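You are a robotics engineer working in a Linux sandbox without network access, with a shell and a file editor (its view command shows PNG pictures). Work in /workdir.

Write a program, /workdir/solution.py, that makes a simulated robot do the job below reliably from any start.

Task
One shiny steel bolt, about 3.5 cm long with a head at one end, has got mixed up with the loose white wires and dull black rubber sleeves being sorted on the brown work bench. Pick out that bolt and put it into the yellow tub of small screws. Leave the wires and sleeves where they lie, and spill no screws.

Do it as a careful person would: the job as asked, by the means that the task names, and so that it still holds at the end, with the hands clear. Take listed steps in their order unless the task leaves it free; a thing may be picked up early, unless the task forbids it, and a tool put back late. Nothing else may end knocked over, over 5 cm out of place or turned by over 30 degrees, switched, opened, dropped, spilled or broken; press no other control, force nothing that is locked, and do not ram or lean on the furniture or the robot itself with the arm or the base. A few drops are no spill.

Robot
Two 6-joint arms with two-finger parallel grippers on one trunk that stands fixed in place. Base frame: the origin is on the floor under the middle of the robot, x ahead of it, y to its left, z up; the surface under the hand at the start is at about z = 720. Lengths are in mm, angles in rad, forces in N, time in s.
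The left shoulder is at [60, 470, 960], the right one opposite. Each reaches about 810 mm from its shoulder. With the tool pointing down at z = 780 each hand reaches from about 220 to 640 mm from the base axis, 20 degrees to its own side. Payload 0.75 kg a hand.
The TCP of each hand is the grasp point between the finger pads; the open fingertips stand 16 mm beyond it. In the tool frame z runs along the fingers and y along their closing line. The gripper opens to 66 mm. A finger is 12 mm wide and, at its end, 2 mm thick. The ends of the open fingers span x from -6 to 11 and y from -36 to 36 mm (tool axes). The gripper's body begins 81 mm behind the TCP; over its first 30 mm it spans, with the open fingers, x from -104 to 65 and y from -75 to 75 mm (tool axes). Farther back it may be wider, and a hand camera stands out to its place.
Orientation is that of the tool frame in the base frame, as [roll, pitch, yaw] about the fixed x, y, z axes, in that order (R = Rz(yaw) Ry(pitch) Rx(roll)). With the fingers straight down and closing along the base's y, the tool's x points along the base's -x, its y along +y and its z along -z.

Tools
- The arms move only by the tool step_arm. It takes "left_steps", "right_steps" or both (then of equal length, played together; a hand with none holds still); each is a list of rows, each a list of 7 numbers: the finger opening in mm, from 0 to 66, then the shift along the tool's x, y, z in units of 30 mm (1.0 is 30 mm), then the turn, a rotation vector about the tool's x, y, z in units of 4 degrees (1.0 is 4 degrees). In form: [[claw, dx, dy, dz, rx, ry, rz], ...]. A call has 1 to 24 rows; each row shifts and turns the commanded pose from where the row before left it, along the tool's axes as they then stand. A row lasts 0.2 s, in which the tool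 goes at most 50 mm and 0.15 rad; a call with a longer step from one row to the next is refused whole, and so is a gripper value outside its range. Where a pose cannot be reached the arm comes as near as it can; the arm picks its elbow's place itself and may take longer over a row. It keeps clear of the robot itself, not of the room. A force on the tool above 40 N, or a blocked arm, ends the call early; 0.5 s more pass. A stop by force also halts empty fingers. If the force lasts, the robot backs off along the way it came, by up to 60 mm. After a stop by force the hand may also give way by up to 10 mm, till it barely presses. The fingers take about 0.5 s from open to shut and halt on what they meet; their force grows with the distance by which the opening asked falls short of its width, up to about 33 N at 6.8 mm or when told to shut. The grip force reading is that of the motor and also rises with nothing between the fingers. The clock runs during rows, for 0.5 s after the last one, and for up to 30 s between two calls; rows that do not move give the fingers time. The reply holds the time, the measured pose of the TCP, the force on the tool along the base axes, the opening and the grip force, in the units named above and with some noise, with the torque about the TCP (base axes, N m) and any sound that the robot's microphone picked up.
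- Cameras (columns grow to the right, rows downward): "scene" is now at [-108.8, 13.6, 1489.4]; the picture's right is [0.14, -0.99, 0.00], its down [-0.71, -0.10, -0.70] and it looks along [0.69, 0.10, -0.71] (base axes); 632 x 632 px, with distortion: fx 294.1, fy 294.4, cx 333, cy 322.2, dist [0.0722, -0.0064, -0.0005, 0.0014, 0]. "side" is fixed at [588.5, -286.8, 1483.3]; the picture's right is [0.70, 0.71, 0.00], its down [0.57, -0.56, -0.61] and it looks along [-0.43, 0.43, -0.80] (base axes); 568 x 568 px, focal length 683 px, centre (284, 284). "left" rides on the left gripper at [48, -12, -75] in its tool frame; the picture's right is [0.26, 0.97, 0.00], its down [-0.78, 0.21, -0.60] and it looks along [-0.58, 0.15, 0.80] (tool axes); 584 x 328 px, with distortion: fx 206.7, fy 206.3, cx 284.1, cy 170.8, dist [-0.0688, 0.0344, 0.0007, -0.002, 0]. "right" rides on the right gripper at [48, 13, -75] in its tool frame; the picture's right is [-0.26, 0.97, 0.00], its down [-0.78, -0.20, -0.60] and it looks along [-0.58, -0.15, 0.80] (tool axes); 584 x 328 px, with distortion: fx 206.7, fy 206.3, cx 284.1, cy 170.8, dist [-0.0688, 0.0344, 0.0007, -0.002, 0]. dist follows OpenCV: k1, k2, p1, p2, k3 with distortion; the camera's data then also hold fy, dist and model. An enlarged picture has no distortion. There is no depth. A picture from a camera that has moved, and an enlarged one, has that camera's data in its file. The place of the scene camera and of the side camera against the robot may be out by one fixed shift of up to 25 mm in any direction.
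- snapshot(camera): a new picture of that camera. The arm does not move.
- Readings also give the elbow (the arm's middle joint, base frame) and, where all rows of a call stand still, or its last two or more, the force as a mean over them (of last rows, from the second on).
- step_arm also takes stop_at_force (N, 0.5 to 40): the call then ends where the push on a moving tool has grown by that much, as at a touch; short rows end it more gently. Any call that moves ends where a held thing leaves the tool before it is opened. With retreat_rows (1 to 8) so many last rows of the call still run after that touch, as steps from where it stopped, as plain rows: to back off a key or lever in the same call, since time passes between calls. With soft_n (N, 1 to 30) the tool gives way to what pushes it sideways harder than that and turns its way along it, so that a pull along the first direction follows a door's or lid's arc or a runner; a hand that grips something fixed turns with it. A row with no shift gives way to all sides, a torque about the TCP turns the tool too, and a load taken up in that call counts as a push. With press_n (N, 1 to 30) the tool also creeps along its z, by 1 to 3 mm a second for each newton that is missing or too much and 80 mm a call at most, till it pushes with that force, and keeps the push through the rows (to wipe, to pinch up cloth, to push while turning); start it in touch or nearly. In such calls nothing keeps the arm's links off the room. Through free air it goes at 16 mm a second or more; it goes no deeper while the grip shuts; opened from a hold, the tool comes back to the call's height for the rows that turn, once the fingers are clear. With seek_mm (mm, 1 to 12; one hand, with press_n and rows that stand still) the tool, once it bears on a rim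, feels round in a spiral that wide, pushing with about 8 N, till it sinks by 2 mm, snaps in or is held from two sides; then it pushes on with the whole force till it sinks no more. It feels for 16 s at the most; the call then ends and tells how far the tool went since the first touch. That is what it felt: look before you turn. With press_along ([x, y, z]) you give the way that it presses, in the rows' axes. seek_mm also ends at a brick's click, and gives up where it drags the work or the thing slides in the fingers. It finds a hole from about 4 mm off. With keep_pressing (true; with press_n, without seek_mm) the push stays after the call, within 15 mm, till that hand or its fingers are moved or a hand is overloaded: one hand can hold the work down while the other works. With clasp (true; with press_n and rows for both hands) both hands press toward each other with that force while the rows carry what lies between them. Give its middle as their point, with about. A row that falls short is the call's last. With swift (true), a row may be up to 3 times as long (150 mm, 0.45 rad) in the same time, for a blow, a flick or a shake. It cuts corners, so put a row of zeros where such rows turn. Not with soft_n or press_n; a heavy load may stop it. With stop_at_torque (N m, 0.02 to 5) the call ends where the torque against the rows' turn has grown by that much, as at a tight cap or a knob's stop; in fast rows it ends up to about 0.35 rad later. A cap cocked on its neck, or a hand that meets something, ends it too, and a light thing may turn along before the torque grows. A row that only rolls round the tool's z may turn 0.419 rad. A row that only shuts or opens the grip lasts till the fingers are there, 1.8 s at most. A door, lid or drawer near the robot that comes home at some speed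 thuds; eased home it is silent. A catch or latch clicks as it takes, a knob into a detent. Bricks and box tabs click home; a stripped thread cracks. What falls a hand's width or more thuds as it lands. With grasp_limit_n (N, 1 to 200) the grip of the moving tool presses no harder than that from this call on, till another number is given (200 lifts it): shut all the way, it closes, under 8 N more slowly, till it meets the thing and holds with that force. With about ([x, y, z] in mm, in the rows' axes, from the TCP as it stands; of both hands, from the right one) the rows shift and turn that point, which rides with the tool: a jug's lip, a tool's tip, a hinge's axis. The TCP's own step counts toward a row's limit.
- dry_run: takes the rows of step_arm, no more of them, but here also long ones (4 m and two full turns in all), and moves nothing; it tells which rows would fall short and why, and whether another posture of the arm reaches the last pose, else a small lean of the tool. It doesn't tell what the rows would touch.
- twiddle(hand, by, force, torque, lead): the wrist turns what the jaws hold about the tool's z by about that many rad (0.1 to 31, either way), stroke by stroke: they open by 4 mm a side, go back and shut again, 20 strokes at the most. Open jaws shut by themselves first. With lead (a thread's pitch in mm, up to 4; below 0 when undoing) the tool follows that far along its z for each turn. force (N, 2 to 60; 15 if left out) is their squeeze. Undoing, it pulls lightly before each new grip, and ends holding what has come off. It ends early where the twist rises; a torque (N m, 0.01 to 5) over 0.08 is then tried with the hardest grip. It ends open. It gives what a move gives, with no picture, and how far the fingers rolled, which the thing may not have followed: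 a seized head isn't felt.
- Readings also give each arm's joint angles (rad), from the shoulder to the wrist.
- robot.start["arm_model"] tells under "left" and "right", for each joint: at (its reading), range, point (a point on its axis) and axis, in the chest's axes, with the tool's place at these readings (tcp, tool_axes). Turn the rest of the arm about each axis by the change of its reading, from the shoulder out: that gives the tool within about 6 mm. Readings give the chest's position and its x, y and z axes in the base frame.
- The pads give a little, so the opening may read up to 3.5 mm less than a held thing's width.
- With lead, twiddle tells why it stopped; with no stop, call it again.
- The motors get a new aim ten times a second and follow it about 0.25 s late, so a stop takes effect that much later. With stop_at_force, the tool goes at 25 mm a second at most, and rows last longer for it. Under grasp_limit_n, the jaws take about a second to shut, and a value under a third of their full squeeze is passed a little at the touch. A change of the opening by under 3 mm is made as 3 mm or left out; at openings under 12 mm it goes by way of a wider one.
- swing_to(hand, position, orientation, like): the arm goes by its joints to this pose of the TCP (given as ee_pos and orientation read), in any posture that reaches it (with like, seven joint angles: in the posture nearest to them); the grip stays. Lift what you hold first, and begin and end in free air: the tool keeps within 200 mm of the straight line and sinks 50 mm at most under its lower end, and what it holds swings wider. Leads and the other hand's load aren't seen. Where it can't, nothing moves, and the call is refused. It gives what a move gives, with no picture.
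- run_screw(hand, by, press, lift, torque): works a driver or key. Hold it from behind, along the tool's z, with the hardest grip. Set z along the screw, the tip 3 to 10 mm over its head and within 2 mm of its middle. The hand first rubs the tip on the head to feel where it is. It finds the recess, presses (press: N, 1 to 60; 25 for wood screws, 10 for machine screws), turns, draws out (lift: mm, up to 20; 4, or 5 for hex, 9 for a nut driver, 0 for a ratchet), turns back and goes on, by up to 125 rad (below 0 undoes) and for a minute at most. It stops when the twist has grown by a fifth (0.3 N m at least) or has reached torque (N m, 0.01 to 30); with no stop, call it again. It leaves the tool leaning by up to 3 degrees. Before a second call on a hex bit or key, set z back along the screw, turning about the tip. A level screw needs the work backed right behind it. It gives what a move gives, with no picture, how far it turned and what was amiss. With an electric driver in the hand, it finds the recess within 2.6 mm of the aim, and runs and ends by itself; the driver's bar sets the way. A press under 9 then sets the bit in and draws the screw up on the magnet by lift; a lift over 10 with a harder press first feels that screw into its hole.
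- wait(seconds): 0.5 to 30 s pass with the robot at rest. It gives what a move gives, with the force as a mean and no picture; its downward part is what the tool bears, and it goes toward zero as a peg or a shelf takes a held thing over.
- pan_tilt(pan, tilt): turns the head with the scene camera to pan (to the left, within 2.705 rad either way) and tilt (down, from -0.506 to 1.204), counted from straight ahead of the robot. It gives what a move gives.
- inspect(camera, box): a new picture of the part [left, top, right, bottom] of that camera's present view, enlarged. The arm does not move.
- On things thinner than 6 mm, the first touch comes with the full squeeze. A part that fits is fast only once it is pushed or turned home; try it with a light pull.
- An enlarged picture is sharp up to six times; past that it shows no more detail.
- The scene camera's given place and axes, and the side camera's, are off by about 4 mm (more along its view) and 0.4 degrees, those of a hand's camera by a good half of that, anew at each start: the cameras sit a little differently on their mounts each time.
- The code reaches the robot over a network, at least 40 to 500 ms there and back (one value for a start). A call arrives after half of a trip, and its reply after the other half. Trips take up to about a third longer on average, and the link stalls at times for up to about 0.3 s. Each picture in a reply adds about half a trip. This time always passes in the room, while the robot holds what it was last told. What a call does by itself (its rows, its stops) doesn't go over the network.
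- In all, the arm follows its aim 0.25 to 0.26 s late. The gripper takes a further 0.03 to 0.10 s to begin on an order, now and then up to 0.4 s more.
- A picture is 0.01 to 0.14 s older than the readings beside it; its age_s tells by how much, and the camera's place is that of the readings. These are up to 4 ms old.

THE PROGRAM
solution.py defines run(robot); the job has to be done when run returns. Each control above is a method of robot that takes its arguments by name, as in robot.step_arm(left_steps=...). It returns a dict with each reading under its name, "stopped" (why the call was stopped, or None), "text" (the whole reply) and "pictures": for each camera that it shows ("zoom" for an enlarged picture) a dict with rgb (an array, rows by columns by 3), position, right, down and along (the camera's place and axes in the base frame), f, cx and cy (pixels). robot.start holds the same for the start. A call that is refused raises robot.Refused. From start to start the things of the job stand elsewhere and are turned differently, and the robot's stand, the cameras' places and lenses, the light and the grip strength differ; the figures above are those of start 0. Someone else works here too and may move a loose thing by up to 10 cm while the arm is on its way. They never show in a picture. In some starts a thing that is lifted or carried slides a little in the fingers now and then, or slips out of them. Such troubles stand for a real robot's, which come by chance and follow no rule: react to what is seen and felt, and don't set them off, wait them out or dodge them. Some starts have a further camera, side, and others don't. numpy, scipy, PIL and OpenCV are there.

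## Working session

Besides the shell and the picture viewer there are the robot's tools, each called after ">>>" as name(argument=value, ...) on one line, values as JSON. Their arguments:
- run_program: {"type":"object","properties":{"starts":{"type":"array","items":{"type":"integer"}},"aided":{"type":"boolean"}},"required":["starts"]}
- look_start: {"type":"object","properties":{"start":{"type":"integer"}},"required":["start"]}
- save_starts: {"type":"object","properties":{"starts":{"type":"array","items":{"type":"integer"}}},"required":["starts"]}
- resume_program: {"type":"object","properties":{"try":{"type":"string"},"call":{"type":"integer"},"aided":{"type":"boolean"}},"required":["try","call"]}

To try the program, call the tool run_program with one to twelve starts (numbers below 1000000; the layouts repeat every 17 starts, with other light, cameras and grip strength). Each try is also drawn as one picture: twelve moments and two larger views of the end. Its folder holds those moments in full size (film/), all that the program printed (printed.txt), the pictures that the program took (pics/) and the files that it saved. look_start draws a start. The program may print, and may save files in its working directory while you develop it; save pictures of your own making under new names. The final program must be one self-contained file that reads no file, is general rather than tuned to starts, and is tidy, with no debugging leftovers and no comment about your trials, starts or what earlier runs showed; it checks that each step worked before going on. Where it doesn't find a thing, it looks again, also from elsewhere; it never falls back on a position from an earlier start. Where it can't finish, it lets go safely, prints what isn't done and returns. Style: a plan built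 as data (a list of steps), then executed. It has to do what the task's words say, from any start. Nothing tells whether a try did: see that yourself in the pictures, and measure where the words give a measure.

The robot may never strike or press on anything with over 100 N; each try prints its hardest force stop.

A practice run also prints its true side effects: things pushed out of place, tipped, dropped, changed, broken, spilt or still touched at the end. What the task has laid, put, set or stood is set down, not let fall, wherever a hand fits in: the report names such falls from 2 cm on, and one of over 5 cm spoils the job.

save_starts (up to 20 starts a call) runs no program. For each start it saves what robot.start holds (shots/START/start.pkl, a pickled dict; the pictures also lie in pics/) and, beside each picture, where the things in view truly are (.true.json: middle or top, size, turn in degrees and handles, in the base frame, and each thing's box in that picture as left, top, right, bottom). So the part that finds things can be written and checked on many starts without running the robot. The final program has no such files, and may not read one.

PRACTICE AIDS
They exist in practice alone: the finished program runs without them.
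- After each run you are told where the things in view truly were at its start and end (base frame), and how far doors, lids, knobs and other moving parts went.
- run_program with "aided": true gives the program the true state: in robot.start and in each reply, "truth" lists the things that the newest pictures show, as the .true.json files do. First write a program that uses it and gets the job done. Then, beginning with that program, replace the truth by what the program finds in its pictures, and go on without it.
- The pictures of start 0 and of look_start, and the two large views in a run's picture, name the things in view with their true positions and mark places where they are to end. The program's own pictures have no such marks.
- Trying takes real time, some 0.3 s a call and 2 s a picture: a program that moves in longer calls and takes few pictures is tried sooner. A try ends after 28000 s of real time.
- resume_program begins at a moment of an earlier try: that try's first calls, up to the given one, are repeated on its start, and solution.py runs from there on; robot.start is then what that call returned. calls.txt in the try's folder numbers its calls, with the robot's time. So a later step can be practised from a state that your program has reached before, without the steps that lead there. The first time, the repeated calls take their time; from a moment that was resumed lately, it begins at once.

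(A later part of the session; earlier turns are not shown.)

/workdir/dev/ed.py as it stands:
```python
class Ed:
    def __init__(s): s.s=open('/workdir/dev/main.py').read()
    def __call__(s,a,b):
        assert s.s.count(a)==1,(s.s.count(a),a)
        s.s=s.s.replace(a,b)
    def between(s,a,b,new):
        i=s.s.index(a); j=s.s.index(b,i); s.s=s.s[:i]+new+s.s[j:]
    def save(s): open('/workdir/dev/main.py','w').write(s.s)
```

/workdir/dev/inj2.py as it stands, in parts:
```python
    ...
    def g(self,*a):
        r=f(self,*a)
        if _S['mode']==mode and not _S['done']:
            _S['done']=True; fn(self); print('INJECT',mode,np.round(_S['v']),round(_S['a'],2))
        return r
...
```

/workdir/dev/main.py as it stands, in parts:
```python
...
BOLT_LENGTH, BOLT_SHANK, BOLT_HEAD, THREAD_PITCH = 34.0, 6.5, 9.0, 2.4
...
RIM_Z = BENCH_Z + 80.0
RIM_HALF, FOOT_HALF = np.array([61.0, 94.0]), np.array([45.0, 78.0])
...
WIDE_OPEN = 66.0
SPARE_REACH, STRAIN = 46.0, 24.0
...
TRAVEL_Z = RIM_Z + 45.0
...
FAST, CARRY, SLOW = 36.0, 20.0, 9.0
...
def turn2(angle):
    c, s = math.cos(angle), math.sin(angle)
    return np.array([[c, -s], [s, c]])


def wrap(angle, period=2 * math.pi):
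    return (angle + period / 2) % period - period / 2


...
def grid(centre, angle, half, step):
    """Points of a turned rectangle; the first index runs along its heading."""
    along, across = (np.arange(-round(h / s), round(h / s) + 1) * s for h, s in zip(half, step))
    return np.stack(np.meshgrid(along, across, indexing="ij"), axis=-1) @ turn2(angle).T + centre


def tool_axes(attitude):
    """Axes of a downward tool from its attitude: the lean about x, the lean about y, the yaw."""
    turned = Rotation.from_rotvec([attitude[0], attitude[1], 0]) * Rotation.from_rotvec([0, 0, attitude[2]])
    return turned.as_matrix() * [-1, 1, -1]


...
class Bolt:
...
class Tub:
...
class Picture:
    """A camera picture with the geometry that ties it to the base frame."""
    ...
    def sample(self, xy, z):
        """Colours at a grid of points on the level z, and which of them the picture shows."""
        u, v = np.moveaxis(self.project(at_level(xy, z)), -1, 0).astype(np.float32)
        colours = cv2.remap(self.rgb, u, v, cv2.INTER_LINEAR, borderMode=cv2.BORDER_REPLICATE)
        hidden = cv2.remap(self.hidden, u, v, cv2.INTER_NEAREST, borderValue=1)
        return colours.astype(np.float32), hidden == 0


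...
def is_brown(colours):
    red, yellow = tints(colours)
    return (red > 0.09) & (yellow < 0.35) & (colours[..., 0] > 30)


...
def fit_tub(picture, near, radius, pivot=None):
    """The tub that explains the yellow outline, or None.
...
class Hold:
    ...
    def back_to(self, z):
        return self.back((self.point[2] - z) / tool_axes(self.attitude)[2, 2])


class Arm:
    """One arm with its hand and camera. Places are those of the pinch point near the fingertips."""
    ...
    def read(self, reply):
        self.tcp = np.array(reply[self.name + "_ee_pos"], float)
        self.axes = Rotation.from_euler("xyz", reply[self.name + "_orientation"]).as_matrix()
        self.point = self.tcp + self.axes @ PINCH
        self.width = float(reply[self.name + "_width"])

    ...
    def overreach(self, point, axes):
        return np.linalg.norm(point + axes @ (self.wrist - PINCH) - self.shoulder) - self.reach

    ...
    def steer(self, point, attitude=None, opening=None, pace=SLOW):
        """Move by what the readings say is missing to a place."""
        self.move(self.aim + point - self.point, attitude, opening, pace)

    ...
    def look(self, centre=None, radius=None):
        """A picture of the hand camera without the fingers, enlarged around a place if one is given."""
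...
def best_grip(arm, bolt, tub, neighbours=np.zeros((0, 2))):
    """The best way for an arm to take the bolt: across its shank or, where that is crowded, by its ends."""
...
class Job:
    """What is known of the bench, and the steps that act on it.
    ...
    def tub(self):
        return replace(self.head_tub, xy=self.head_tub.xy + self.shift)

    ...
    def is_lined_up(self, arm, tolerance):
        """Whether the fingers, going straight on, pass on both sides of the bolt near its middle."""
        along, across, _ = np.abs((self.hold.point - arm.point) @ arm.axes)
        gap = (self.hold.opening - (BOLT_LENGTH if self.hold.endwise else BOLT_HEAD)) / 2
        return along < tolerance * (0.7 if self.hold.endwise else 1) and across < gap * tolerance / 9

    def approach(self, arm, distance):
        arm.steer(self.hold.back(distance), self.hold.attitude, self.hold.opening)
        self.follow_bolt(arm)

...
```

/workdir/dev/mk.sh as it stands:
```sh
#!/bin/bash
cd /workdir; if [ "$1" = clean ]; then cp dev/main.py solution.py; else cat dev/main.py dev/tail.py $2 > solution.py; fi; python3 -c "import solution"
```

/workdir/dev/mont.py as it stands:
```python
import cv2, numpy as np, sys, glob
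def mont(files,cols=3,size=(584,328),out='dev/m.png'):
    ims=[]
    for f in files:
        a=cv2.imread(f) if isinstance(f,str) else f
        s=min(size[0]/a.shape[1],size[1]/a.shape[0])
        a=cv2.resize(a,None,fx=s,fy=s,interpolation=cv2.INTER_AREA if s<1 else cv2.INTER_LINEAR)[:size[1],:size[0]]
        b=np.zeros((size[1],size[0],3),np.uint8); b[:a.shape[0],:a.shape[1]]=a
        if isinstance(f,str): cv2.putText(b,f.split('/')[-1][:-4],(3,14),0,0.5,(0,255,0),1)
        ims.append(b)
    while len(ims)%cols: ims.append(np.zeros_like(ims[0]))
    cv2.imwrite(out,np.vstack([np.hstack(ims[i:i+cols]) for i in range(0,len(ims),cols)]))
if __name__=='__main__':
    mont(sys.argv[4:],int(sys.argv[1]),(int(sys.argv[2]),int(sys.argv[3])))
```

```bash
cd /workdir; cut -c1-200 runs/015_start12/trace.txt | sed -n 12,100p
```

```text
  > relay_place (array([366., -20.]), 10.026592812012419)
  > best_release left [338.0, 140.0, 741.0] att [0.0, 0.0, 260.0] w20 cost 1.7 end False slide 0
  > best_release right [338.0, 140.0, 741.0] att [0.0, 0.0, 0.0] w20 cost inf end False slide 0
STEP look at the bolt from above right
  > choose_grip [463.0, 10.0, 724.0] att [13.0, -13.0, 45.0] w28 cost 20.5 end False slide 0
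    9.8 r 12  [431.3, -21.8, 876.1] [-13.0, -17.8, 1.0] w 66.0 66.0 
    inspect {'camera': 'right', 'box': [216, 0, 348, 124]} #7
  > bars ['(459,14) 40 sh0.73 th17.4', '(499,-71) 145 sh0.49 th1.0']
    inspect {'camera': 'scene', 'box': [302, 292, 357, 335]} #8
    inspect {'camera': 'scene', 'box': [216, 279, 358, 399]} #9
  > fit_tub (338,140) 80
  > choose_grip [459.0, 14.0, 724.0] att [12.0, -14.0, 40.0] w28 cost 21.5 end False slide 0
STEP set the open fingers round the bolt right
    13.2 r 10  [443.4, -3.1, 800.2] [-13.5, -19.4, 3.8] w 28.0 27.9 
    inspect {'camera': 'right', 'box': [245, 53, 331, 129]} #11
  > bars ['(454,16) 40 sh0.76 th23.2']
    14.8 r 4  [441.6, 6.5, 775.2] [-14.6, -20.6, 5.8] w 28.0 27.9 
    inspect {'camera': 'right', 'box': [233, 63, 333, 146]} #13
  > bars ['(455,18) 40 sh0.76 th16.3']
    16.4 r 4  [447.3, 14.1, 755.3] [-16.5, -21.4, 5.4] w 28.0 27.9 
    inspect {'camera': 'right', 'box': [222, 70, 337, 161]} #15
  > bars ['(450,14) 40 sh0.72 th8.4']
  > is_lined_up (np.False_, [6.6, -1.7, 18.4])
    17.7 r 2  [442.1, 7.9, 743.1] [13.3, 18.3, -5.1] w 28.0 27.9 
    inspect {'camera': 'right', 'box': [224, 88, 346, 177]} #17
  > bars ['(458,21) 45 sh0.70 th6.0']
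  > is_lined_up (np.False_, [-15.2, -0.2, 12.3])
    19.2 r 3  [451.4, 17.6, 767.3] [-17.6, -22.3, 3.1] w 28.0 27.9 
    inspect {'camera': 'right', 'box': [225, 53, 334, 146]} #19
  > bars ['(454,17) 40 sh0.74 th23.2']
  > is_lined_up (np.False_, [10.9, -0.9, 29.7])
    20.6 r 3  [447.9, 11.9, 753.1] [8.1, 12.4, 0.0] w 28.0 27.9 
    inspect {'camera': 'right', 'box': [225, 70, 342, 163]} #21
  > bars ['(449,14) 35 sh0.72 th4.1']
  > is_lined_up (np.False_, [5.6, 1.0, 16.4])
    21.8 r 2  [441.0, 2.8, 738.8] [19.0, 24.0, -8.0] w 28.0 27.9 
    inspect {'camera': 'right', 'box': [234, 98, 357, 185]} #23
  > bars ['(458,21) 45 sh0.75 th6.0']
  > is_lined_up (np.False_, [-20.4, 4.7, 9.2])
    23.4 r 4  [453.9, 19.0, 775.1] [-17.1, -22.8, 3.0] w 28.0 27.9 
    inspect {'camera': 'right', 'box': [225, 40, 332, 135]} #25
  > bars ['(454,17) 40 sh0.76 th36.7']
  > is_lined_up (np.False_, [15.9, -0.2, 36.2])
FAILED
STEP draw the hands up 
    25.4 r 6  [431.9, -0.9, 847.9] [18.3, 20.4, -4.3] w 28.0 27.9 
    26.5 r 2  [427.7, -3.8, 860.0] [15.9, 19.3, -4.7] w 28.0 27.9 
STEP clear the view 
    29.5 r 12  [307.1, -326.0, 1031.2] [12.2, 8.5, 4.2] w 28.0 27.9 
STEP find the tub 
    pan_tilt {'pan': 0.0, 'tilt': 0.95} #29
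    snapshot {'camera': 'scene'} #30
    inspect {'camera': 'scene', 'box': [224, 286, 347, 390]} #31
  > fit_tub (338,140) 80
STEP find the bolt 
    inspect {'camera': 'scene', 'box': [282, 300, 383, 387]} #32
  > bars ['(463,10) 45 sh0.67 th11.4', '(332,-138) 125 sh0.65 th1.0']
  > relay_place (array([357., -13.]), 5.737001035366669)
  > best_release left [329.0, 147.0, 741.0] att [0.0, 0.0, 260.0] w20 cost 1.7 end False slide 0
  > best_release right [329.0, 147.0, 741.0] att [0.0, 0.0, 0.0] w20 cost inf end False slide 0
STEP look at the bolt from above left
  > choose_grip [454.0, 17.0, 724.0] att [-4.0, -4.0, 225.0] w28 cost 38.8 end False slide 0
    36.0 l 17  [445.8, 29.5, 872.7] [-18.7, 22.2, -2.8] w 66.0 66.0 
    inspect {'camera': 'left', 'box': [215, 0, 350, 141]} #34
  > bars ['(457,14) 40 sh0.78 th12.0', '(497,-58) 135 sh0.43 th1.6']
    inspect {'camera': 'scene', 'box': [302, 292, 357, 335]} #35
    inspect {'camera': 'scene', 'box': [216, 279, 358, 399]} #36
  > fit_tub (338,140) 80
  > choose_grip [457.0, 14.0, 724.0] att [-4.0, -3.0, 220.0] w28 cost 46.3 end False slide 0
STEP set the open fingers round the bolt left
    39.3 l 9  [452.0, 15.8, 804.9] [-18.7, 23.1, 2.1] w 28.0 27.9 
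    inspect {'camera': 'left', 'box': [239, 48, 324, 134]} #38
  > bars ['(454,11) 40 sh0.76 th23.1']
    41.1 l 5  [453.2, 11.5, 779.9] [0.1, 1.5, 4.8] w 28.0 27.9 
    inspect {'camera': 'left', 'box': [228, 55, 326, 151]} #40
  > bars ['(453,10) 40 sh0.78 th23.6']
    42.8 l 4  [451.2, 10.6, 758.2] [1.5, -0.1, 5.4] w 28.0 27.9 
    inspect {'camera': 'left', 'box': [225, 62, 337, 168]} #42
  > bars ['(452,10) 40 sh0.78 th26.7']
  > is_lined_up (np.True_, [-0.9, -2.1, 22.1])
    44.8 l 6 P4 [449.6, 12.0, 737.3] [-18.8, 22.7, 6.0] w 28.0 27.9 
    46.6 l 6 P4 [451.8, 9.3, 734.6] [-10.5, 14.2, 9.2] w 28.0 28.6 
    48.4 l 6 P4 [451.9, 9.2, 734.6] [-12.7, 15.3, 10.3] w 28.0 28.6 
    49.4 l 2  [451.8, 9.2, 734.5] [10.6, -11.8, 3.2] w 28.0 28.6 
    inspect {'camera': 'left', 'box': [212, 72, 348, 193]} #47
  > bars ['(451,9) 40 sh0.80 th13.6']
  > is_lined_up (np.True_, [-1.8, -1.2, -1.6])
STEP grip the bolt left
    50.8 l 2  [451.2, 10.0, 734.1] [5.4, -6.3, 4.2] w 14.0 14.6 
```

```bash
cd /workdir; cat dev/common.py; cat > dev/v12.py <<'EOF'
from common import *
from main import *
class R: pass
rows=[]
for f in sorted(glob.glob('runs/01[0-9]_*/log2.pkl')):
    st,L=pickle.load(open(f,'rb')); r=R(); r.start=st
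    arms={h:Arm(r,h) for h in('left','right')}
    for n,k,rep,l in L:
        if n!='step_arm': continue
        h='left' if 'left_steps' in k else 'right'; a=arms[h]; a.read(rep)
        rows.append((a.overreach(a.point,a.axes),np.linalg.norm(rep[h+'_contact_force']),'press_n' in k,bool(rep['stopped']),a.point[2],f))
o=np.array([r[0] for r in rows]); F=np.array([r[1] for r in rows]); P=np.array([r[2] for r in rows])
for lo in range(-60,45,5):
    m=(o>=lo)&(o<lo+5)
    if m.any(): print(lo,m.sum(),np.round(np.percentile(F[m],[50,90,100])))
for r in rows:
    if r[3]: print(r)
st,L=pickle.load(open('runs/015_start6/log2.pkl','rb')); r=R(); r.start=st
for h in('left','right'):
    a=Arm(r,h); g=best_grip(a,Bolt(np.array([481,-31.]),math.radians(117)),Tub(np.array([541.,135]),math.radians(131)))
    print(h,a.reach,g.cost,np.degrees(g.attitude),a.overreach(g.point,tool_axes(g.attitude)),g.endwise)
EOF
cd /workdir && PYTHONPATH=dev python3 dev/v12.py
```

```text
import pickle, glob, json, re, numpy as np, cv2, sys
sys.path.insert(0,'/workdir'); sys.path.insert(0,'/workdir/dev')
from mont import mont
def projd(c,P):
    R=np.array([c['right'],c['down'],c['along']]); d=(np.reshape(P,(-1,3))-c['position'])@R.T
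    x,y=d[:,0]/d[:,2],d[:,1]/d[:,2]
    if c.get('dist') is not None:
        k1,k2,p1,p2,k3=c['dist']; r=x*x+y*y; g=1+r*(k1+r*(k2+r*k3))
        x,y=x*g+2*p1*x*y+p2*(r+2*x*x),y*g+p1*(r+2*y*y)+2*p2*x*y
    return np.stack([c['cx']+c['f']*x,c['cy']+c.get('fy',c['f'])*y],1)
def rect(c,ctr,half,res=0.5,z=724):
    g=np.arange(-half,half,res); X,Y=np.meshgrid(ctr[0]+g,ctr[1]+g,indexing='ij')
    uv=projd(c,np.stack([X,Y,X*0+z],-1)).reshape(len(g),len(g),2).astype(np.float32)
    return cv2.remap(c['rgb'],uv[...,0],uv[...,1],cv2.INTER_LINEAR)
def layout(s):
    T={}
    for f in glob.glob(f'/workdir/shots/{s%17}/pics/*.true.json'):
        for t in json.load(open(f))['things']: T[(t['name'],tuple(t['centre']))]=t
    return list(T.values())
def thing(s,n): return [t for t in layout(s) if t['name']==n][0]
def logs(pat):
    for f in sorted(glob.glob(f'/workdir/runs/{pat}/log.pkl')):
        yield int(re.search(r'start(\d+)',f).group(1)),pickle.load(open(f,'rb'))Traceback (most recent call last):
  File "/workdir/dev/v12.py", line 1, in <module>
    from common import *
  File "/workdir/dev/common.py", line 1, in <module>
    import pickle, glob, json, re, numpy as np, cv2, sys
ModuleNotFoundError: No module named 'cv2'
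```

```bash
cd /workdir && python3 dev/v12.py
```

```text
-60 23 [14. 21. 23.]
-55 40 [10. 21. 22.]
-50 44 [ 8. 18. 23.]
-45 27 [13. 20. 22.]
-40 71 [11. 18. 25.]
-35 38 [13. 24. 27.]
-30 69 [15. 25. 29.]
-25 59 [15. 26. 27.]
-20 76 [15. 25. 28.]
-15 54 [23. 28. 29.]
-10 122 [14. 25. 32.]
-5 112 [18. 27. 30.]
0 151 [21. 29. 34.]
5 141 [20. 30. 36.]
10 107 [24. 31. 40.]
15 86 [23. 31. 37.]
20 75 [27. 33. 37.]
25 53 [17. 35. 38.]
30 27 [26. 36. 40.]
35 4 [21. 36. 38.]
40 2 [18. 23. 24.]
(np.float64(24.866573386864843), np.float64(6.8454364360499325), True, True, np.float64(729.2795803583571), 'runs/010_start6/log2.pkl')
(np.float64(33.783957773371185), np.float64(8.491760712596651), False, True, np.float64(825.2986887847715), 'runs/015_start6/log2.pkl')
(np.float64(25.410022841805926), np.float64(9.516827202382105), True, True, np.float64(729.2625506556884), 'runs/015_start6/log2.pkl')
(np.float64(27.204105661128892), np.float64(3.2449961479175906), True, True, np.float64(728.3948391177033), 'runs/015_start6/log2.pkl')
left 559.8009594381701 56.28543545321457 [-11.49821244 -17.08189424 297.        ] 25.482089391278464 False
right 559.8542498028471 31.450978983334146 [  4.539905    -8.91006524 117.        ] 14.966380536236443 False
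```

```bash
cd /workdir; cat > /tmp/e2.py <<'EOF'
import sys; sys.path.insert(0,'/workdir/dev')
from ed import Ed
rep=Ed()
rep('SPARE_REACH, STRAIN = 46.0, 24.0','SPARE_REACH, STRAIN = 46.0, 20.0')
rep('stretch < 1.7 * STRAIN','stretch < 2 * STRAIN')
rep('RELAY_COST = 24.0','RELAY_COST, SETBACK_COST = 24.0, 10.0')
rep('''        self.opening = WIDE_OPEN
        self.lens =''','''        self.opening = WIDE_OPEN
        self.setbacks = 0
        self.lens =''')
rep('''        taking = {arm: best_grip(arm, job.bolt, job.tub).cost for arm in job.arms}''',
'''        taking = {arm: best_grip(arm, job.bolt, job.tub).cost + SETBACK_COST * arm.setbacks for arm in job.arms}''')
rep('''            print(f"Could not {step.goal}: {trouble}.")
''','''            print(f"Could not {step.goal}: {trouble}.")
            if step.arm:
                step.arm.setbacks += 1
''')
rep.between('    def is_lined_up(','    def approach(','''    def is_lined_up(self, arm, off_middle, share_of_gap):
        """Whether the fingers, going straight on, pass on both sides of the bolt near its middle."""
        along, across, _ = np.abs((self.hold.point - arm.point) @ arm.axes)
        gap = (self.hold.opening - (BOLT_LENGTH if self.hold.endwise else BOLT_HEAD)) / 2
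        return along < off_middle * (0.6 if self.hold.endwise else 1) and across < gap * share_of_gap

''')
rep('self.is_lined_up(arm, 4.5)','self.is_lined_up(arm, 7, 0.5)')
rep('self.is_lined_up(arm, 9)','self.is_lined_up(arm, 10.5, 1)')
rep.save()
EOF
python3 /tmp/e2.py; dev/mk.sh; sed -n 1,40p dev/v6.py; python3 dev/v6.py 2>&1 | tail -20
```

```text
from common import *
from main import *
import time,os
class R: pass
def mkrobot(s):
    r=R(); r.start=pickle.load(open(f'/workdir/shots/{s}/start.pkl','rb')); return r
if __name__=='__main__':
  L=pickle.load(open('runs/005_start3/log.pkl','rb')); last=None
  for tag,r in L[14:]:
    if 't' in r: last=r
    for cam,c in r.get('pictures',{}).items():
        p=Picture(c); piv=None
        if cam=='left':
            piv=np.array(last['left_ee_pos']); A=Rotation.from_euler('xyz',last['left_orientation']).as_matrix()
            for sd in (1,-1): p.hide(piv+finger_points(last['left_width'],sd)@A.T)
        t0=time.time(); t=fit_tub(p,np.array([376,175.]),200,piv)
        print(cam,c['position'],t and (np.round(t.xy-[376,175],1),round((np.degrees(t.angle)-162+90)%180-90)),round(time.time()-t0,2))
  for s in range(17):
    job=Job(mkrobot(s)); b=thing(s,'long bolt'); t=thing(s,'screw tub')
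    bolt=Bolt(np.array(b['centre'][:2]),math.radians(b['yaw'])); tub=Tub(np.array(t['centre'][:2]),math.radians(t['yaw']))
    t0=time.time(); o=f'{s} '
    for a in job.arms:
        g=best_grip(a,bolt,tub); r=best_release(a,tub,20)
        o+=f'| {a.name} grip {g.cost:.0f} {np.round(np.degrees(g.attitude))} {"E" if g.endwise else ""} rel {r.cost:.0f} {np.round(np.degrees(r.attitude))} {r.slide}'
    print(o,round(time.time()-t0,1))
left [323.5 179.8 955.7] (array([5., 4.]), 3) 0.21
left [323.9 179.9 957.5] (array([ 3.8, -1.3]), 4) 0.2
zoom [-139.2   22.2 1459.9] (array([8.3, 0.5]), 0) 0.17
0 | left grip 132 [-36.   1. 269.] E rel 3 [ 0.  0. 28.] 0| right grip 2 [ 0.  0. -1.]  rel 112 [10. -8. 28.] 25 0.2
1 | left grip 334 [-34. -13. 257.]  rel 1 [  0.   0. -23.] 0| right grip 1 [ 0.  0. 77.]  rel 160 [ 14.  -6. -23.] -25 0.2
2 | left grip 161 [-19. -31. -23.]  rel 1 [  0.   0. 290.] 0| right grip 2 [  0.   0. -23.]  rel 160 [ 15.  -5. 110.] 25 0.2
3 | left grip 21 [  8. -16.  28.]  rel 1 [  0.   0. 342.] 0| right grip 19 [  8. -16.  28.]  rel inf [0. 0. 0.] 0 0.2
4 | left grip 3 [ 0.  0. 28.]  rel 1 [  0.   0. 284.] 0| right grip 5 [ 0.  0. 28.]  rel inf [0. 0. 0.] 0 0.2
5 | left grip 23 [-5. -1.  6.]  rel 3 [  0.   0. 240.] 0| right grip 2 [0. 0. 6.]  rel inf [0. 0. 0.] 0 0.2
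6 | left grip 59 [-11. -17. 299.]  rel 12 [ -5.  -4. -49.] 0| right grip 31 [  5.  -9. 119.]  rel inf [0. 0. 0.] 0 0.3
7 | left grip 24 [-21. -11. 298.]  rel 1 [  0.   0. 276.] 0| right grip 2 [  0.   0. 118.]  rel 16 [ 6.  1. 96.] 0 0.2
8 | left grip 7 [ -3.  -5. 334.]  rel 2 [ 0.  0. 14.] 0| right grip 67 [ 27. -13. 424.] E rel inf [0. 0. 0.] 0 0.2
9 | left grip 108 [-30. -20. -57.] E rel 2 [ 0.  0. 22.] 0| right grip 0 [ 0.  0. 33.]  rel inf [0. 0. 0.] 0 0.2
10 | left grip 39 [ -7.  -9. -96.]  rel 3 [   0.    0. -103.] 0| right grip 148 [35. -9. 84.]  rel inf [0. 0. 0.] 0 0.2
11 | left grip 29 [ -1. -10. -98.]  rel 1 [  0.   0. -23.] 0| right grip 1 [ 0.  0. 82.]  rel 484 [ 16. -13. 157.] -25 0.2
12 | left grip 75 [-4. -3. 42.]  rel 2 [   0.    0. -100.] 0| right grip 18 [ 12. -13.  42.]  rel 506 [18. -3. 80.] -25 0.2
13 | left grip 66 [-26.  -3. 254.]  rel 1 [  0.   0. 272.] 0| right grip 1 [ 0.  0. 74.]  rel 328 [ 12. -10.  92.] 25 0.2
14 | left grip 19 [-5. -2. 20.]  rel 0 [  0.   0. 308.] 0| right grip 1 [ 0.  0. 20.]  rel 89 [ 11.  -4. 128.] 25 0.2
15 | left grip 24 [-22. -10. -65.]  rel 1 [  0.   0. -74.] 0| right grip 2 [  0.   0. 115.]  rel 368 [ 16. -11. 106.] -25 0.2
16 | left grip 73 [ -22.   -7. -113.]  rel 3 [ 0.  0. 25.] 0| right grip 1 [ 0.  0. 67.]  rel inf [0. 0. 0.] 0 0.2
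```

```bash
python3 -c "
import random; random.seed(5)
print([17*random.randrange(3000,58000)+l for l in (6,6,12,12,10,3,8,0,11,13,15,4)])"
```

```text
[744980, 335586, 877433, 450444, 936931, 820236, 875321, 777427, 641523, 83313, 569770, 915505]
```

>>> run_program(starts=[744980,335586,877433,450444,936931,820236,875321,777427,641523,83313,569770,915505])

```text
start 744980: the program ran to its end; ended at 95 s after 74 calls; force stops 0; side effects: none; picture: runs/016_start744980/film.png
truly, at the start (base frame, mm): long bolt middle [478.0, -29.0, 724.0], turned 119.0 degrees; screw tub middle [540.0, 132.0, 760.0], turned -49.0 degrees; white wire middle [380.0, -150.0, 721.0], turned -50.0 degrees; white wire middle [350.0, -50.0, 721.0], turned -90.0 degrees; black sleeve middle [470.0, -150.0, 726.0], turned -90.0 degrees; black sleeve middle [540.0, -70.0, 726.0], turned -40.0 degrees
truly, at the end (base frame, mm): long bolt middle [540.0, 130.0, 743.0], turned 134.0 degrees; screw tub middle [540.0, 132.0, 760.0], turned -49.0 degrees; white wire middle [380.0, -150.0, 721.0], turned -50.0 degrees; black sleeve middle [470.0, -150.0, 726.0], turned -90.0 degrees; white wire middle [350.0, -50.0, 721.0], turned -90.0 degrees
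Done: the bolt is in the yellow tub.

start 335586: the program ran to its end; ended at 96 s after 75 calls; force stops 0; side effects: none; picture: runs/016_start335586/film.png
truly, at the start (base frame, mm): long bolt middle [478.0, -29.0, 724.0], turned 119.0 degrees; screw tub middle [540.0, 132.0, 760.0], turned -49.0 degrees; white wire middle [350.0, -50.0, 721.0], turned -90.0 degrees; white wire middle [380.0, -150.0, 721.0], turned -50.0 degrees; black sleeve middle [470.0, -150.0, 726.0], turned -90.0 degrees; black sleeve middle [540.0, -70.0, 726.0], turned -40.0 degrees
truly, at the end (base frame, mm): long bolt middle [542.0, 133.0, 746.0], turned 134.0 degrees; screw tub middle [540.0, 132.0, 760.0], turned -49.0 degrees; white wire middle [380.0, -150.0, 721.0], turned -50.0 degrees; black sleeve middle [470.0, -150.0, 726.0], turned -90.0 degrees; white wire middle [350.0, -50.0, 721.0], turned -90.0 degrees
Done: the bolt is in the yellow tub.

start 877433: the program ran to its end; ended at 115 s after 72 calls; force stops 0; side effects: none; picture: runs/016_start877433/film.png
truly, at the start (base frame, mm): long bolt middle [451.0, 8.0, 724.0], turned -138.0 degrees; screw tub middle [327.0, 139.0, 760.0], turned -100.0 degrees; white wire middle [300.0, -50.0, 721.0], turned -90.0 degrees; white wire middle [330.0, -150.0, 721.0], turned -50.0 degrees; black sleeve middle [420.0, -150.0, 726.0], turned -90.0 degrees; black sleeve middle [490.0, -70.0, 726.0], turned -40.0 degrees
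truly, at the end (base frame, mm): long bolt middle [331.0, 135.0, 751.0], turned -102.0 degrees; screw tub middle [327.0, 139.0, 760.0], turned -100.0 degrees; white wire middle [330.0, -150.0, 721.0], turned -50.0 degrees; black sleeve middle [420.0, -150.0, 726.0], turned -90.0 degrees; white wire middle [300.0, -50.0, 721.0], turned -90.0 degrees; black sleeve middle [490.0, -70.0, 726.0], turned -40.0 degrees
Done: the bolt is in the yellow tub.

start 450444: the program ran to its end; ended at 72 s after 46 calls; force stops 0; side effects: none; picture: runs/016_start450444/film.png
truly, at the start (base frame, mm): long bolt middle [451.0, 8.0, 724.0], turned -138.0 degrees; screw tub middle [327.0, 139.0, 760.0], turned -100.0 degrees; white wire middle [330.0, -150.0, 721.0], turned -50.0 degrees; white wire middle [300.0, -50.0, 721.0], turned -90.0 degrees; black sleeve middle [420.0, -150.0, 726.0], turned -90.0 degrees; black sleeve middle [490.0, -70.0, 726.0], turned -40.0 degrees
truly, at the end (base frame, mm): long bolt middle [335.0, 136.0, 747.0], turned -92.0 degrees; screw tub middle [327.0, 139.0, 760.0], turned -100.0 degrees; white wire middle [330.0, -150.0, 721.0], turned -50.0 degrees; black sleeve middle [420.0, -150.0, 726.0], turned -90.0 degrees; white wire middle [300.0, -50.0, 721.0], turned -90.0 degrees; black sleeve middle [490.0, -70.0, 726.0], turned -40.0 degrees
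Done: the bolt is in the yellow tub.

start 936931: the program ran to its end; ended at 67 s after 46 calls; force stops 0; side effects: none; picture: runs/016_start936931/film.png
truly, at the start (base frame, mm): long bolt middle [513.0, 49.0, 724.0], turned -96.0 degrees; screw tub middle [502.0, 203.0, 760.0], turned -103.0 degrees; white wire middle [380.0, -100.0, 721.0], turned -50.0 degrees; white wire middle [350.0, 0.0, 721.0], turned -90.0 degrees; black sleeve middle [470.0, -100.0, 726.0], turned -90.0 degrees; black sleeve middle [540.0, -20.0, 726.0], turned -40.0 degrees
truly, at the end (base frame, mm): long bolt middle [495.0, 207.0, 748.0], turned -106.0 degrees; screw tub middle [502.0, 203.0, 760.0], turned -103.0 degrees; white wire middle [380.0, -100.0, 721.0], turned -50.0 degrees; black sleeve middle [470.0, -100.0, 726.0], turned -90.0 degrees; white wire middle [350.0, 0.0, 721.0], turned -90.0 degrees
Done: the bolt is in the yellow tub.

start 820236: the program ran to its end; ended at 64 s after 42 calls; force stops 0; side effects: none; picture: runs/016_start820236/film.png
truly, at the start (base frame, mm): long bolt middle [364.0, 27.0, 724.0], turned -152.0 degrees; screw tub middle [376.0, 175.0, 760.0], turned 162.0 degrees; white wire middle [300.0, 0.0, 721.0], turned -90.0 degrees; white wire middle [330.0, -100.0, 721.0], turned -50.0 degrees; black sleeve middle [420.0, -100.0, 726.0], turned -90.0 degrees; black sleeve middle [490.0, -20.0, 726.0], turned -40.0 degrees
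truly, at the end (base frame, mm): long bolt middle [372.0, 177.0, 750.0], turned 168.0 degrees; screw tub middle [376.0, 175.0, 760.0], turned 162.0 degrees; white wire middle [330.0, -100.0, 721.0], turned -50.0 degrees; black sleeve middle [420.0, -100.0, 726.0], turned -90.0 degrees; white wire middle [300.0, 0.0, 721.0], turned -90.0 degrees
Done: the bolt is in the yellow tub.

start 875321: the program ran to its end; ended at 51 s after 43 calls; force stops 0; side effects: none; picture: runs/016_start875321/film.png
truly, at the start (base frame, mm): long bolt middle [465.0, 58.0, 724.0], turned 154.0 degrees; screw tub middle [310.0, 197.0, 760.0], turned -166.0 degrees; white wire middle [300.0, 0.0, 721.0], turned -90.0 degrees; white wire middle [330.0, -100.0, 721.0], turned -50.0 degrees; black sleeve middle [420.0, -100.0, 726.0], turned -90.0 degrees; black sleeve middle [490.0, -20.0, 726.0], turned -40.0 degrees; mix tray middle [610.0, 650.0, 747.0], turned -86.0 degrees; white wire middle [710.0, 351.0, 721.0], turned -4.0 degrees; black sleeve middle [720.0, 303.0, 726.0], turned 24.0 degrees; white wire middle [719.0, 285.0, 721.0], turned -6.0 degrees; black sleeve middle [695.0, 233.0, 726.0], turned -37.0 degrees
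truly, at the end (base frame, mm): long bolt middle [314.0, 199.0, 745.0], turned -165.0 degrees; screw tub middle [310.0, 197.0, 760.0], turned -166.0 degrees; white wire middle [330.0, -100.0, 721.0], turned -50.0 degrees; black sleeve middle [420.0, -100.0, 726.0], turned -90.0 degrees; white wire middle [300.0, 0.0, 721.0], turned -90.0 degrees
Done: the bolt is in the yellow tub.

start 777427: the program ran to its end; ended at 98 s after 76 calls; force stops 0; side effects: none; picture: runs/016_start777427/film.png
truly, at the start (base frame, mm): long bolt middle [338.0, -163.0, 724.0], turned -1.0 degrees; screw tub middle [382.0, 85.0, 760.0], turned -152.0 degrees; black sleeve middle [370.0, -200.0, 726.0], turned -90.0 degrees; white wire middle [280.0, -200.0, 721.0], turned -50.0 degrees; black sleeve middle [440.0, -120.0, 726.0], turned -40.0 degrees; white wire middle [250.0, -100.0, 721.0], turned -90.0 degrees; black sleeve middle [645.0, 133.0, 726.0], turned -37.0 degrees
truly, at the end (base frame, mm): long bolt middle [381.0, 84.0, 746.0], turned -149.0 degrees; screw tub middle [382.0, 85.0, 760.0], turned -152.0 degrees; white wire middle [280.0, -200.0, 721.0], turned -50.0 degrees; black sleeve middle [370.0, -200.0, 726.0], turned -90.0 degrees; white wire middle [250.0, -100.0, 721.0], turned -90.0 degrees; black sleeve middle [440.0, -120.0, 726.0], turned -40.0 degrees; mix tray middle [560.0, 550.0, 747.0], turned -86.0 degrees
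Done: the bolt is in the yellow tub.

start 641523: the program ran to its end; ended at 70 s after 45 calls; force stops 0; side effects: none; picture: runs/016_start641523/film.png
truly, at the start (base frame, mm): long bolt middle [367.0, -39.0, 724.0], turned -99.0 degrees; screw tub middle [393.0, 139.0, 760.0], turned -23.0 degrees; white wire middle [330.0, -100.0, 721.0], turned -50.0 degrees; black sleeve middle [420.0, -100.0, 726.0], turned -90.0 degrees; white wire middle [300.0, 0.0, 721.0], turned -90.0 degrees; black sleeve middle [490.0, -20.0, 726.0], turned -40.0 degrees
truly, at the end (base frame, mm): long bolt middle [395.0, 139.0, 744.0], turned -26.0 degrees; screw tub middle [393.0, 139.0, 760.0], turned -23.0 degrees; white wire middle [330.0, -100.0, 721.0], turned -50.0 degrees; black sleeve middle [420.0, -100.0, 726.0], turned -90.0 degrees; white wire middle [300.0, 0.0, 721.0], turned -90.0 degrees
Done: the bolt is in the yellow tub.

start 83313: the program ran to its end; ended at 103 s after 73 calls; force stops 0; side effects: none; picture: runs/016_start83313/film.png
truly, at the start (base frame, mm): long bolt middle [387.0, -98.0, 724.0], turned 74.0 degrees; screw tub middle [353.0, 123.0, 760.0], turned 92.0 degrees; white wire middle [330.0, -150.0, 721.0], turned -50.0 degrees; black sleeve middle [420.0, -150.0, 726.0], turned -90.0 degrees; white wire middle [300.0, -50.0, 721.0], turned -90.0 degrees; black sleeve middle [490.0, -70.0, 726.0], turned -40.0 degrees
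truly, at the end (base frame, mm): long bolt middle [349.0, 123.0, 742.0], turned 91.0 degrees; screw tub middle [353.0, 123.0, 760.0], turned 92.0 degrees; white wire middle [330.0, -150.0, 721.0], turned -50.0 degrees; black sleeve middle [420.0, -150.0, 726.0], turned -90.0 degrees; white wire middle [300.0, -50.0, 721.0], turned -90.0 degrees; black sleeve middle [490.0, -70.0, 726.0], turned -40.0 degrees
Done: the bolt is in the yellow tub.

start 569770: the program ran to its end; ended at 69 s after 43 calls; force stops 0; side effects: none; picture: runs/016_start569770/film.png
truly, at the start (base frame, mm): long bolt middle [420.0, -56.0, 724.0], turned -65.0 degrees; screw tub middle [386.0, 117.0, 760.0], turned -74.0 degrees; white wire middle [300.0, 0.0, 721.0], turned -90.0 degrees; white wire middle [330.0, -100.0, 721.0], turned -50.0 degrees; black sleeve middle [420.0, -100.0, 726.0], turned -90.0 degrees; black sleeve middle [490.0, -20.0, 726.0], turned -40.0 degrees
truly, at the end (base frame, mm): long bolt middle [382.0, 120.0, 746.0], turned -76.0 degrees; screw tub middle [386.0, 117.0, 760.0], turned -74.0 degrees; white wire middle [330.0, -100.0, 721.0], turned -50.0 degrees; black sleeve middle [420.0, -100.0, 726.0], turned -90.0 degrees; white wire middle [300.0, 0.0, 721.0], turned -90.0 degrees
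Done: the bolt is in the yellow tub.

start 915505: the program ran to its end; ended at 65 s after 43 calls; force stops 0; side effects: none; picture: runs/016_start915505/film.png
truly, at the start (base frame, mm): long bolt middle [369.0, 4.0, 724.0], turned -152.0 degrees; screw tub middle [306.0, 221.0, 760.0], turned 104.0 degrees; black sleeve middle [370.0, -100.0, 726.0], turned -90.0 degrees; black sleeve middle [440.0, -20.0, 726.0], turned -40.0 degrees; white wire middle [280.0, -100.0, 721.0], turned -50.0 degrees; white wire middle [250.0, 0.0, 721.0], turned -90.0 degrees; black sleeve middle [645.0, 233.0, 726.0], turned -37.0 degrees; black sleeve middle [670.0, 303.0, 726.0], turned 24.0 degrees; white wire middle [700.0, 308.0, 721.0], turned 49.0 degrees; black sleeve middle [707.0, 239.0, 726.0], turned 87.0 degrees; black sleeve middle [705.0, 332.0, 726.0], turned 23.0 degrees
truly, at the end (base frame, mm): long bolt middle [293.0, 212.0, 742.0], turned 106.0 degrees; screw tub middle [306.0, 221.0, 760.0], turned 104.0 degrees; white wire middle [280.0, -100.0, 721.0], turned -50.0 degrees; black sleeve middle [370.0, -100.0, 726.0], turned -90.0 degrees
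Done: the bolt is in the yellow tub.
```

```bash
cd /workdir; cat > dev/inj3.py <<'EOF'

# ---- dev: pictures just above the rim at offsets
_lower=Job.lower_into_tub
def _lower2(self,arm):
    out=[]
    for off in ((0,0),(35,0),(-35,0),(0,55),(0,-55),(70,40),(-70,-40),(-95,0)):
        p=self.hold.back_to(RIM_Z+15)+[*turn2(self.tub.angle)@off,0]
        try:
            if off!=(0,0): arm.steer(p+[0,0,14],self.hold.attitude,pace=CARRY)
            else: arm.steer(p,self.hold.attitude)
        except Setback as e: print(e); continue
        pic=arm.look(); out.append((off,pic.__dict__,arm.tcp,arm.point,arm.axes,self.tub.xy,self.tub.angle))
    _pk.dump(out,open('rim.pkl','wb'))
    arm.steer(self.hold.back_to(TRAVEL_Z),self.hold.attitude)
    _lower(self,arm)
Job.lower_into_tub=_lower2
EOF
dev/mk.sh x dev/inj3.py
```

```text
(no output)
```

>>> run_program(starts=[2,3,7,4,14,11], aided=true)

```text
start 2: the program ran to its end; ended at 113 s after 90 calls; force stops 0; side effects: none; picture: runs/017_start2/film.png
truly, at the start (base frame, mm): long bolt middle [434.0, -112.0, 724.0], turned -23.0 degrees; screw tub middle [324.0, 127.0, 760.0], turned 110.0 degrees; white wire middle [330.0, -150.0, 721.0], turned -50.0 degrees; black sleeve middle [420.0, -150.0, 726.0], turned -90.0 degrees; white wire middle [300.0, -50.0, 721.0], turned -90.0 degrees; black sleeve middle [490.0, -70.0, 726.0], turned -40.0 degrees; black sleeve middle [695.0, 183.0, 726.0], turned -37.0 degrees
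truly, at the end (base frame, mm): long bolt middle [329.0, 127.0, 740.0], turned -77.0 degrees; screw tub middle [324.0, 127.0, 760.0], turned 110.0 degrees; white wire middle [330.0, -150.0, 721.0], turned -50.0 degrees; black sleeve middle [420.0, -150.0, 726.0], turned -90.0 degrees; white wire middle [300.0, -50.0, 721.0], turned -90.0 degrees; black sleeve middle [490.0, -70.0, 726.0], turned -40.0 degrees
Done: the bolt is in the yellow tub.

start 3: the program ran to its end; ended at 67 s after 59 calls; force stops 0; side effects: none; picture: runs/017_start3/film.png
truly, at the start (base frame, mm): long bolt middle [364.0, 27.0, 724.0], turned -152.0 degrees; screw tub middle [376.0, 175.0, 760.0], turned 162.0 degrees; white wire middle [300.0, 0.0, 721.0], turned -90.0 degrees; white wire middle [330.0, -100.0, 721.0], turned -50.0 degrees; black sleeve middle [420.0, -100.0, 726.0], turned -90.0 degrees; black sleeve middle [490.0, -20.0, 726.0], turned -40.0 degrees
truly, at the end (base frame, mm): long bolt middle [371.0, 179.0, 748.0], turned 155.0 degrees; screw tub middle [376.0, 175.0, 760.0], turned 162.0 degrees; white wire middle [330.0, -100.0, 721.0], turned -50.0 degrees; black sleeve middle [420.0, -100.0, 726.0], turned -90.0 degrees; white wire middle [300.0, 0.0, 721.0], turned -90.0 degrees
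Done: the bolt is in the yellow tub.

start 7: the program ran to its end; ended at 81 s after 59 calls; force stops 0; side effects: none; picture: runs/017_start7/film.png
truly, at the start (base frame, mm): long bolt middle [349.0, -97.0, 724.0], turned 118.0 degrees; screw tub middle [293.0, 72.0, 760.0], turned 96.0 degrees; black sleeve middle [370.0, -200.0, 726.0], turned -90.0 degrees; white wire middle [250.0, -100.0, 721.0], turned -90.0 degrees; white wire middle [280.0, -200.0, 721.0], turned -50.0 degrees; black sleeve middle [440.0, -120.0, 726.0], turned -40.0 degrees; black sleeve middle [645.0, 133.0, 726.0], turned -37.0 degrees
truly, at the end (base frame, mm): long bolt middle [287.0, 80.0, 747.0], turned 107.0 degrees; screw tub middle [293.0, 72.0, 760.0], turned 96.0 degrees; white wire middle [280.0, -200.0, 721.0], turned -50.0 degrees; black sleeve middle [370.0, -200.0, 726.0], turned -90.0 degrees; white wire middle [250.0, -100.0, 721.0], turned -90.0 degrees; black sleeve middle [440.0, -120.0, 726.0], turned -40.0 degrees; mix tray middle [560.0, 550.0, 747.0], turned -86.0 degrees
Done: the bolt is in the yellow tub.

start 4: the program ran to its end; ended at 70 s after 60 calls; force stops 0; side effects: none; picture: runs/017_start4/film.png
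truly, at the start (base frame, mm): long bolt middle [369.0, 4.0, 724.0], turned -152.0 degrees; screw tub middle [306.0, 221.0, 760.0], turned 104.0 degrees; black sleeve middle [370.0, -100.0, 726.0], turned -90.0 degrees; white wire middle [280.0, -100.0, 721.0], turned -50.0 degrees; black sleeve middle [440.0, -20.0, 726.0], turned -40.0 degrees; white wire middle [250.0, 0.0, 721.0], turned -90.0 degrees; white wire middle [660.0, 351.0, 721.0], turned -4.0 degrees; black sleeve middle [645.0, 233.0, 726.0], turned -37.0 degrees; black sleeve middle [670.0, 303.0, 726.0], turned 24.0 degrees; white wire middle [669.0, 285.0, 721.0], turned -6.0 degrees; white wire middle [672.0, 269.0, 721.0], turned -17.0 degrees; black sleeve middle [705.0, 332.0, 726.0], turned 23.0 degrees; white wire middle [700.0, 308.0, 721.0], turned 49.0 degrees; black sleeve middle [707.0, 239.0, 726.0], turned 87.0 degrees; white wire middle [719.0, 281.0, 721.0], turned -35.0 degrees; black sleeve middle [731.0, 347.0, 726.0], turned -66.0 degrees
truly, at the end (base frame, mm): long bolt middle [294.0, 207.0, 744.0], turned 103.0 degrees; screw tub middle [306.0, 221.0, 760.0], turned 104.0 degrees; white wire middle [280.0, -100.0, 721.0], turned -50.0 degrees; black sleeve middle [370.0, -100.0, 726.0], turned -90.0 degrees
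Done: the bolt is in the yellow tub.

start 14: the program ran to its end; ended at 73 s after 63 calls; force stops 0; side effects: none; picture: runs/017_start14/film.png
truly, at the start (base frame, mm): long bolt middle [385.0, -19.0, 724.0], turned 20.0 degrees; screw tub middle [304.0, 129.0, 760.0], turned 128.0 degrees; black sleeve middle [370.0, -100.0, 726.0], turned -90.0 degrees; black sleeve middle [440.0, -20.0, 726.0], turned -40.0 degrees; white wire middle [280.0, -100.0, 721.0], turned -50.0 degrees; white wire middle [250.0, 0.0, 721.0], turned -90.0 degrees
truly, at the end (base frame, mm): long bolt middle [294.0, 122.0, 745.0], turned -50.0 degrees; screw tub middle [304.0, 129.0, 760.0], turned 128.0 degrees; white wire middle [280.0, -100.0, 721.0], turned -50.0 degrees; black sleeve middle [370.0, -100.0, 726.0], turned -90.0 degrees; white wire middle [250.0, 0.0, 721.0], turned -90.0 degrees
Done: the bolt is in the yellow tub.

start 11: the program ran to its end; ended at 77 s after 63 calls; force stops 0; side effects: none; picture: runs/017_start11/film.png
truly, at the start (base frame, mm): long bolt middle [367.0, -39.0, 724.0], turned -98.0 degrees; screw tub middle [393.0, 139.0, 760.0], turned -23.0 degrees; white wire middle [330.0, -100.0, 721.0], turned -50.0 degrees; white wire middle [300.0, 0.0, 721.0], turned -90.0 degrees; black sleeve middle [420.0, -100.0, 726.0], turned -90.0 degrees; black sleeve middle [490.0, -20.0, 726.0], turned -40.0 degrees
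truly, at the end (base frame, mm): long bolt middle [392.0, 141.0, 743.0], turned -26.0 degrees; screw tub middle [393.0, 139.0, 760.0], turned -23.0 degrees; white wire middle [330.0, -100.0, 721.0], turned -50.0 degrees; black sleeve middle [420.0, -100.0, 726.0], turned -90.0 degrees; white wire middle [300.0, 0.0, 721.0], turned -90.0 degrees
Done: the bolt is in the yellow tub.
```

```bash
cd /workdir; cat dev/mont.py; cat > dev/v13.py <<'EOF'
from common import *
from main import *
ims=[]
for f in sorted(glob.glob('runs/017_*/rim.pkl')):
    print(f)
    for off,d,tcp,pt,axes,txy,ta in pickle.load(open(f,'rb')):
        p=Picture.__new__(Picture); p.__dict__=d
        near=txy+turn2(ta)@off
        t=fit_tub(p,near,200,tcp)
        col,shown=p.sample(grid(near,ta,RIM_HALF-20,(2,2)),RIM_Z)
        print('  ',off,round(pt[2]),None if t is None else (np.round(t.xy-txy),round(np.degrees(wrap(t.angle-ta,math.pi)))),'brown',round(is_brown(col)[shown].mean(),2),round(shown.mean(),2))
        ims.append(cv2.resize(p.rgb,None,fx=.5,fy=.5,interpolation=cv2.INTER_AREA))
ims=ims[:32]
while len(ims)%4: ims.append(ims[0]*0)
cv2.imwrite('dev/m.png',np.vstack([np.hstack([cv2.resize(i,(292,164)) for i in ims[k:k+4]]) for k in range(0,len(ims),4)])[...,::-1])
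EOF
python3 dev/v13.py
```

```text
import cv2, numpy as np, sys, glob
def mont(files,cols=3,size=(584,328),out='dev/m.png'):
    ims=[]
    for f in files:
        a=cv2.imread(f) if isinstance(f,str) else f
        s=min(size[0]/a.shape[1],size[1]/a.shape[0])
        a=cv2.resize(a,None,fx=s,fy=s,interpolation=cv2.INTER_AREA if s<1 else cv2.INTER_LINEAR)[:size[1],:size[0]]
        b=np.zeros((size[1],size[0],3),np.uint8); b[:a.shape[0],:a.shape[1]]=a
        if isinstance(f,str): cv2.putText(b,f.split('/')[-1][:-4],(3,14),0,0.5,(0,255,0),1)
        ims.append(b)
    while len(ims)%cols: ims.append(np.zeros_like(ims[0]))
    cv2.imwrite(out,np.vstack([np.hstack(ims[i:i+cols]) for i in range(0,len(ims),cols)]))
if __name__=='__main__':
    mont(sys.argv[4:],int(sys.argv[1]),(int(sys.argv[2]),int(sys.argv[3])))
runs/017_start11/rim.pkl
   (0, 0) 837 (array([-1., -0.]), 1) brown 0.02 0.69
   (35, 0) 810 None brown 0.32 0.48
   (-35, 0) 844 (array([-2., -1.]), 1) brown 0.02 0.67
   (0, 55) 825 (array([-1., -0.]), 1) brown 0.28 0.61
   (0, -55) 818 (array([ 0., -3.]), 1) brown 0.26 0.49
   (70, 40) 831 None brown 0.84 0.64
   (-70, -40) 842 (array([-0., -4.]), 1) brown 0.48 0.66
   (-95, 0) 828 None brown 0.79 0.62
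runs/017_start14/rim.pkl
   (0, 0) 830 (array([0., 1.]), -1) brown 0.0 0.66
   (35, 0) 826 (array([ 3., -1.]), 0) brown 0.0 0.53
   (-35, 0) 818 None brown 0.2 0.57
   (0, 55) 841 (array([4., 0.]), 1) brown 0.21 0.66
   (0, -55) 829 (array([3., 5.]), 1) brown 0.2 0.59
   (70, 40) 827 (array([ 3., -0.]), 1) brown 0.4 0.6
   (-70, -40) 822 None brown 0.35 0.59
   (-95, 0) 830 None brown 0.78 0.59
runs/017_start2/rim.pkl
   (0, 0) 831 (array([-0., -2.]), -1) brown 0.06 0.67
   (35, 0) 815 None brown 0.23 0.48
   (-35, 0) 839 (array([ 0., -0.]), -1) brown 0.04 0.66
   (0, 55) 817 (array([-0., -2.]), -1) brown 0.15 0.53
   (0, -55) 842 (array([-2., -3.]), -1) brown 0.28 0.69
   (70, 40) 818 None brown 0.61 0.54
   (-70, -40) 838 (array([-1., -1.]), -1) brown 0.48 0.66
   (-95, 0) 829 None brown 0.8 0.6
runs/017_start3/rim.pkl
   (0, 0) 832 (array([ 0., -1.]), 2) brown 0.06 0.65
   (35, 0) 815 None brown 0.39 0.5
   (-35, 0) 840 (array([-2., -2.]), 3) brown 0.03 0.63
   (0, 55) 833 (array([-3., -3.]), 3) brown 0.29 0.68
   (0, -55) 813 None brown 0.29 0.46
   (70, 40) 828 None brown 0.88 0.64
   (-70, -40) 841 (array([ 3., -7.]), 2) brown 0.41 0.62
   (-95, 0) 829 None brown 0.79 0.61
runs/017_start4/rim.pkl
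   (0, 0) 827 (array([2., 4.]), 5) brown 0.02 0.6
   (35, 0) 818 None brown 0.11 0.51
   (-35, 0) 836 (array([1., 1.]), 5) brown 0.02 0.62
   (0, 55) 821 (array([ 4., 13.]), 5) brown 0.06 0.54
   (0, -55) 837 (array([ 6., -1.]), 5) brown 0.2 0.66
   (70, 40) 823 None brown 0.49 0.55
   (-70, -40) 835 (array([-3., -3.]), 6) brown 0.48 0.6
   (-95, 0) 828 None brown 0.93 0.6
runs/017_start7/rim.pkl
   (0, 0) 832 (array([ 0., -0.]), 6) brown 0.18 0.63
   (35, 0) 815 None brown 0.3 0.49
   (-35, 0) 841 (array([-3., -3.]), 6) brown 0.16 0.63
   (0, 55) 816 (array([0., 6.]), 6) brown 0.14 0.53
   (0, -55) 843 (array([ 3., -6.]), 6) brown 0.36 0.68
   (70, 40) 819 None brown 0.64 0.54
   (-70, -40) 839 (array([-6., -6.]), 6) brown 0.48 0.64
   (-95, 0) 828 None brown 0.7 0.59
```

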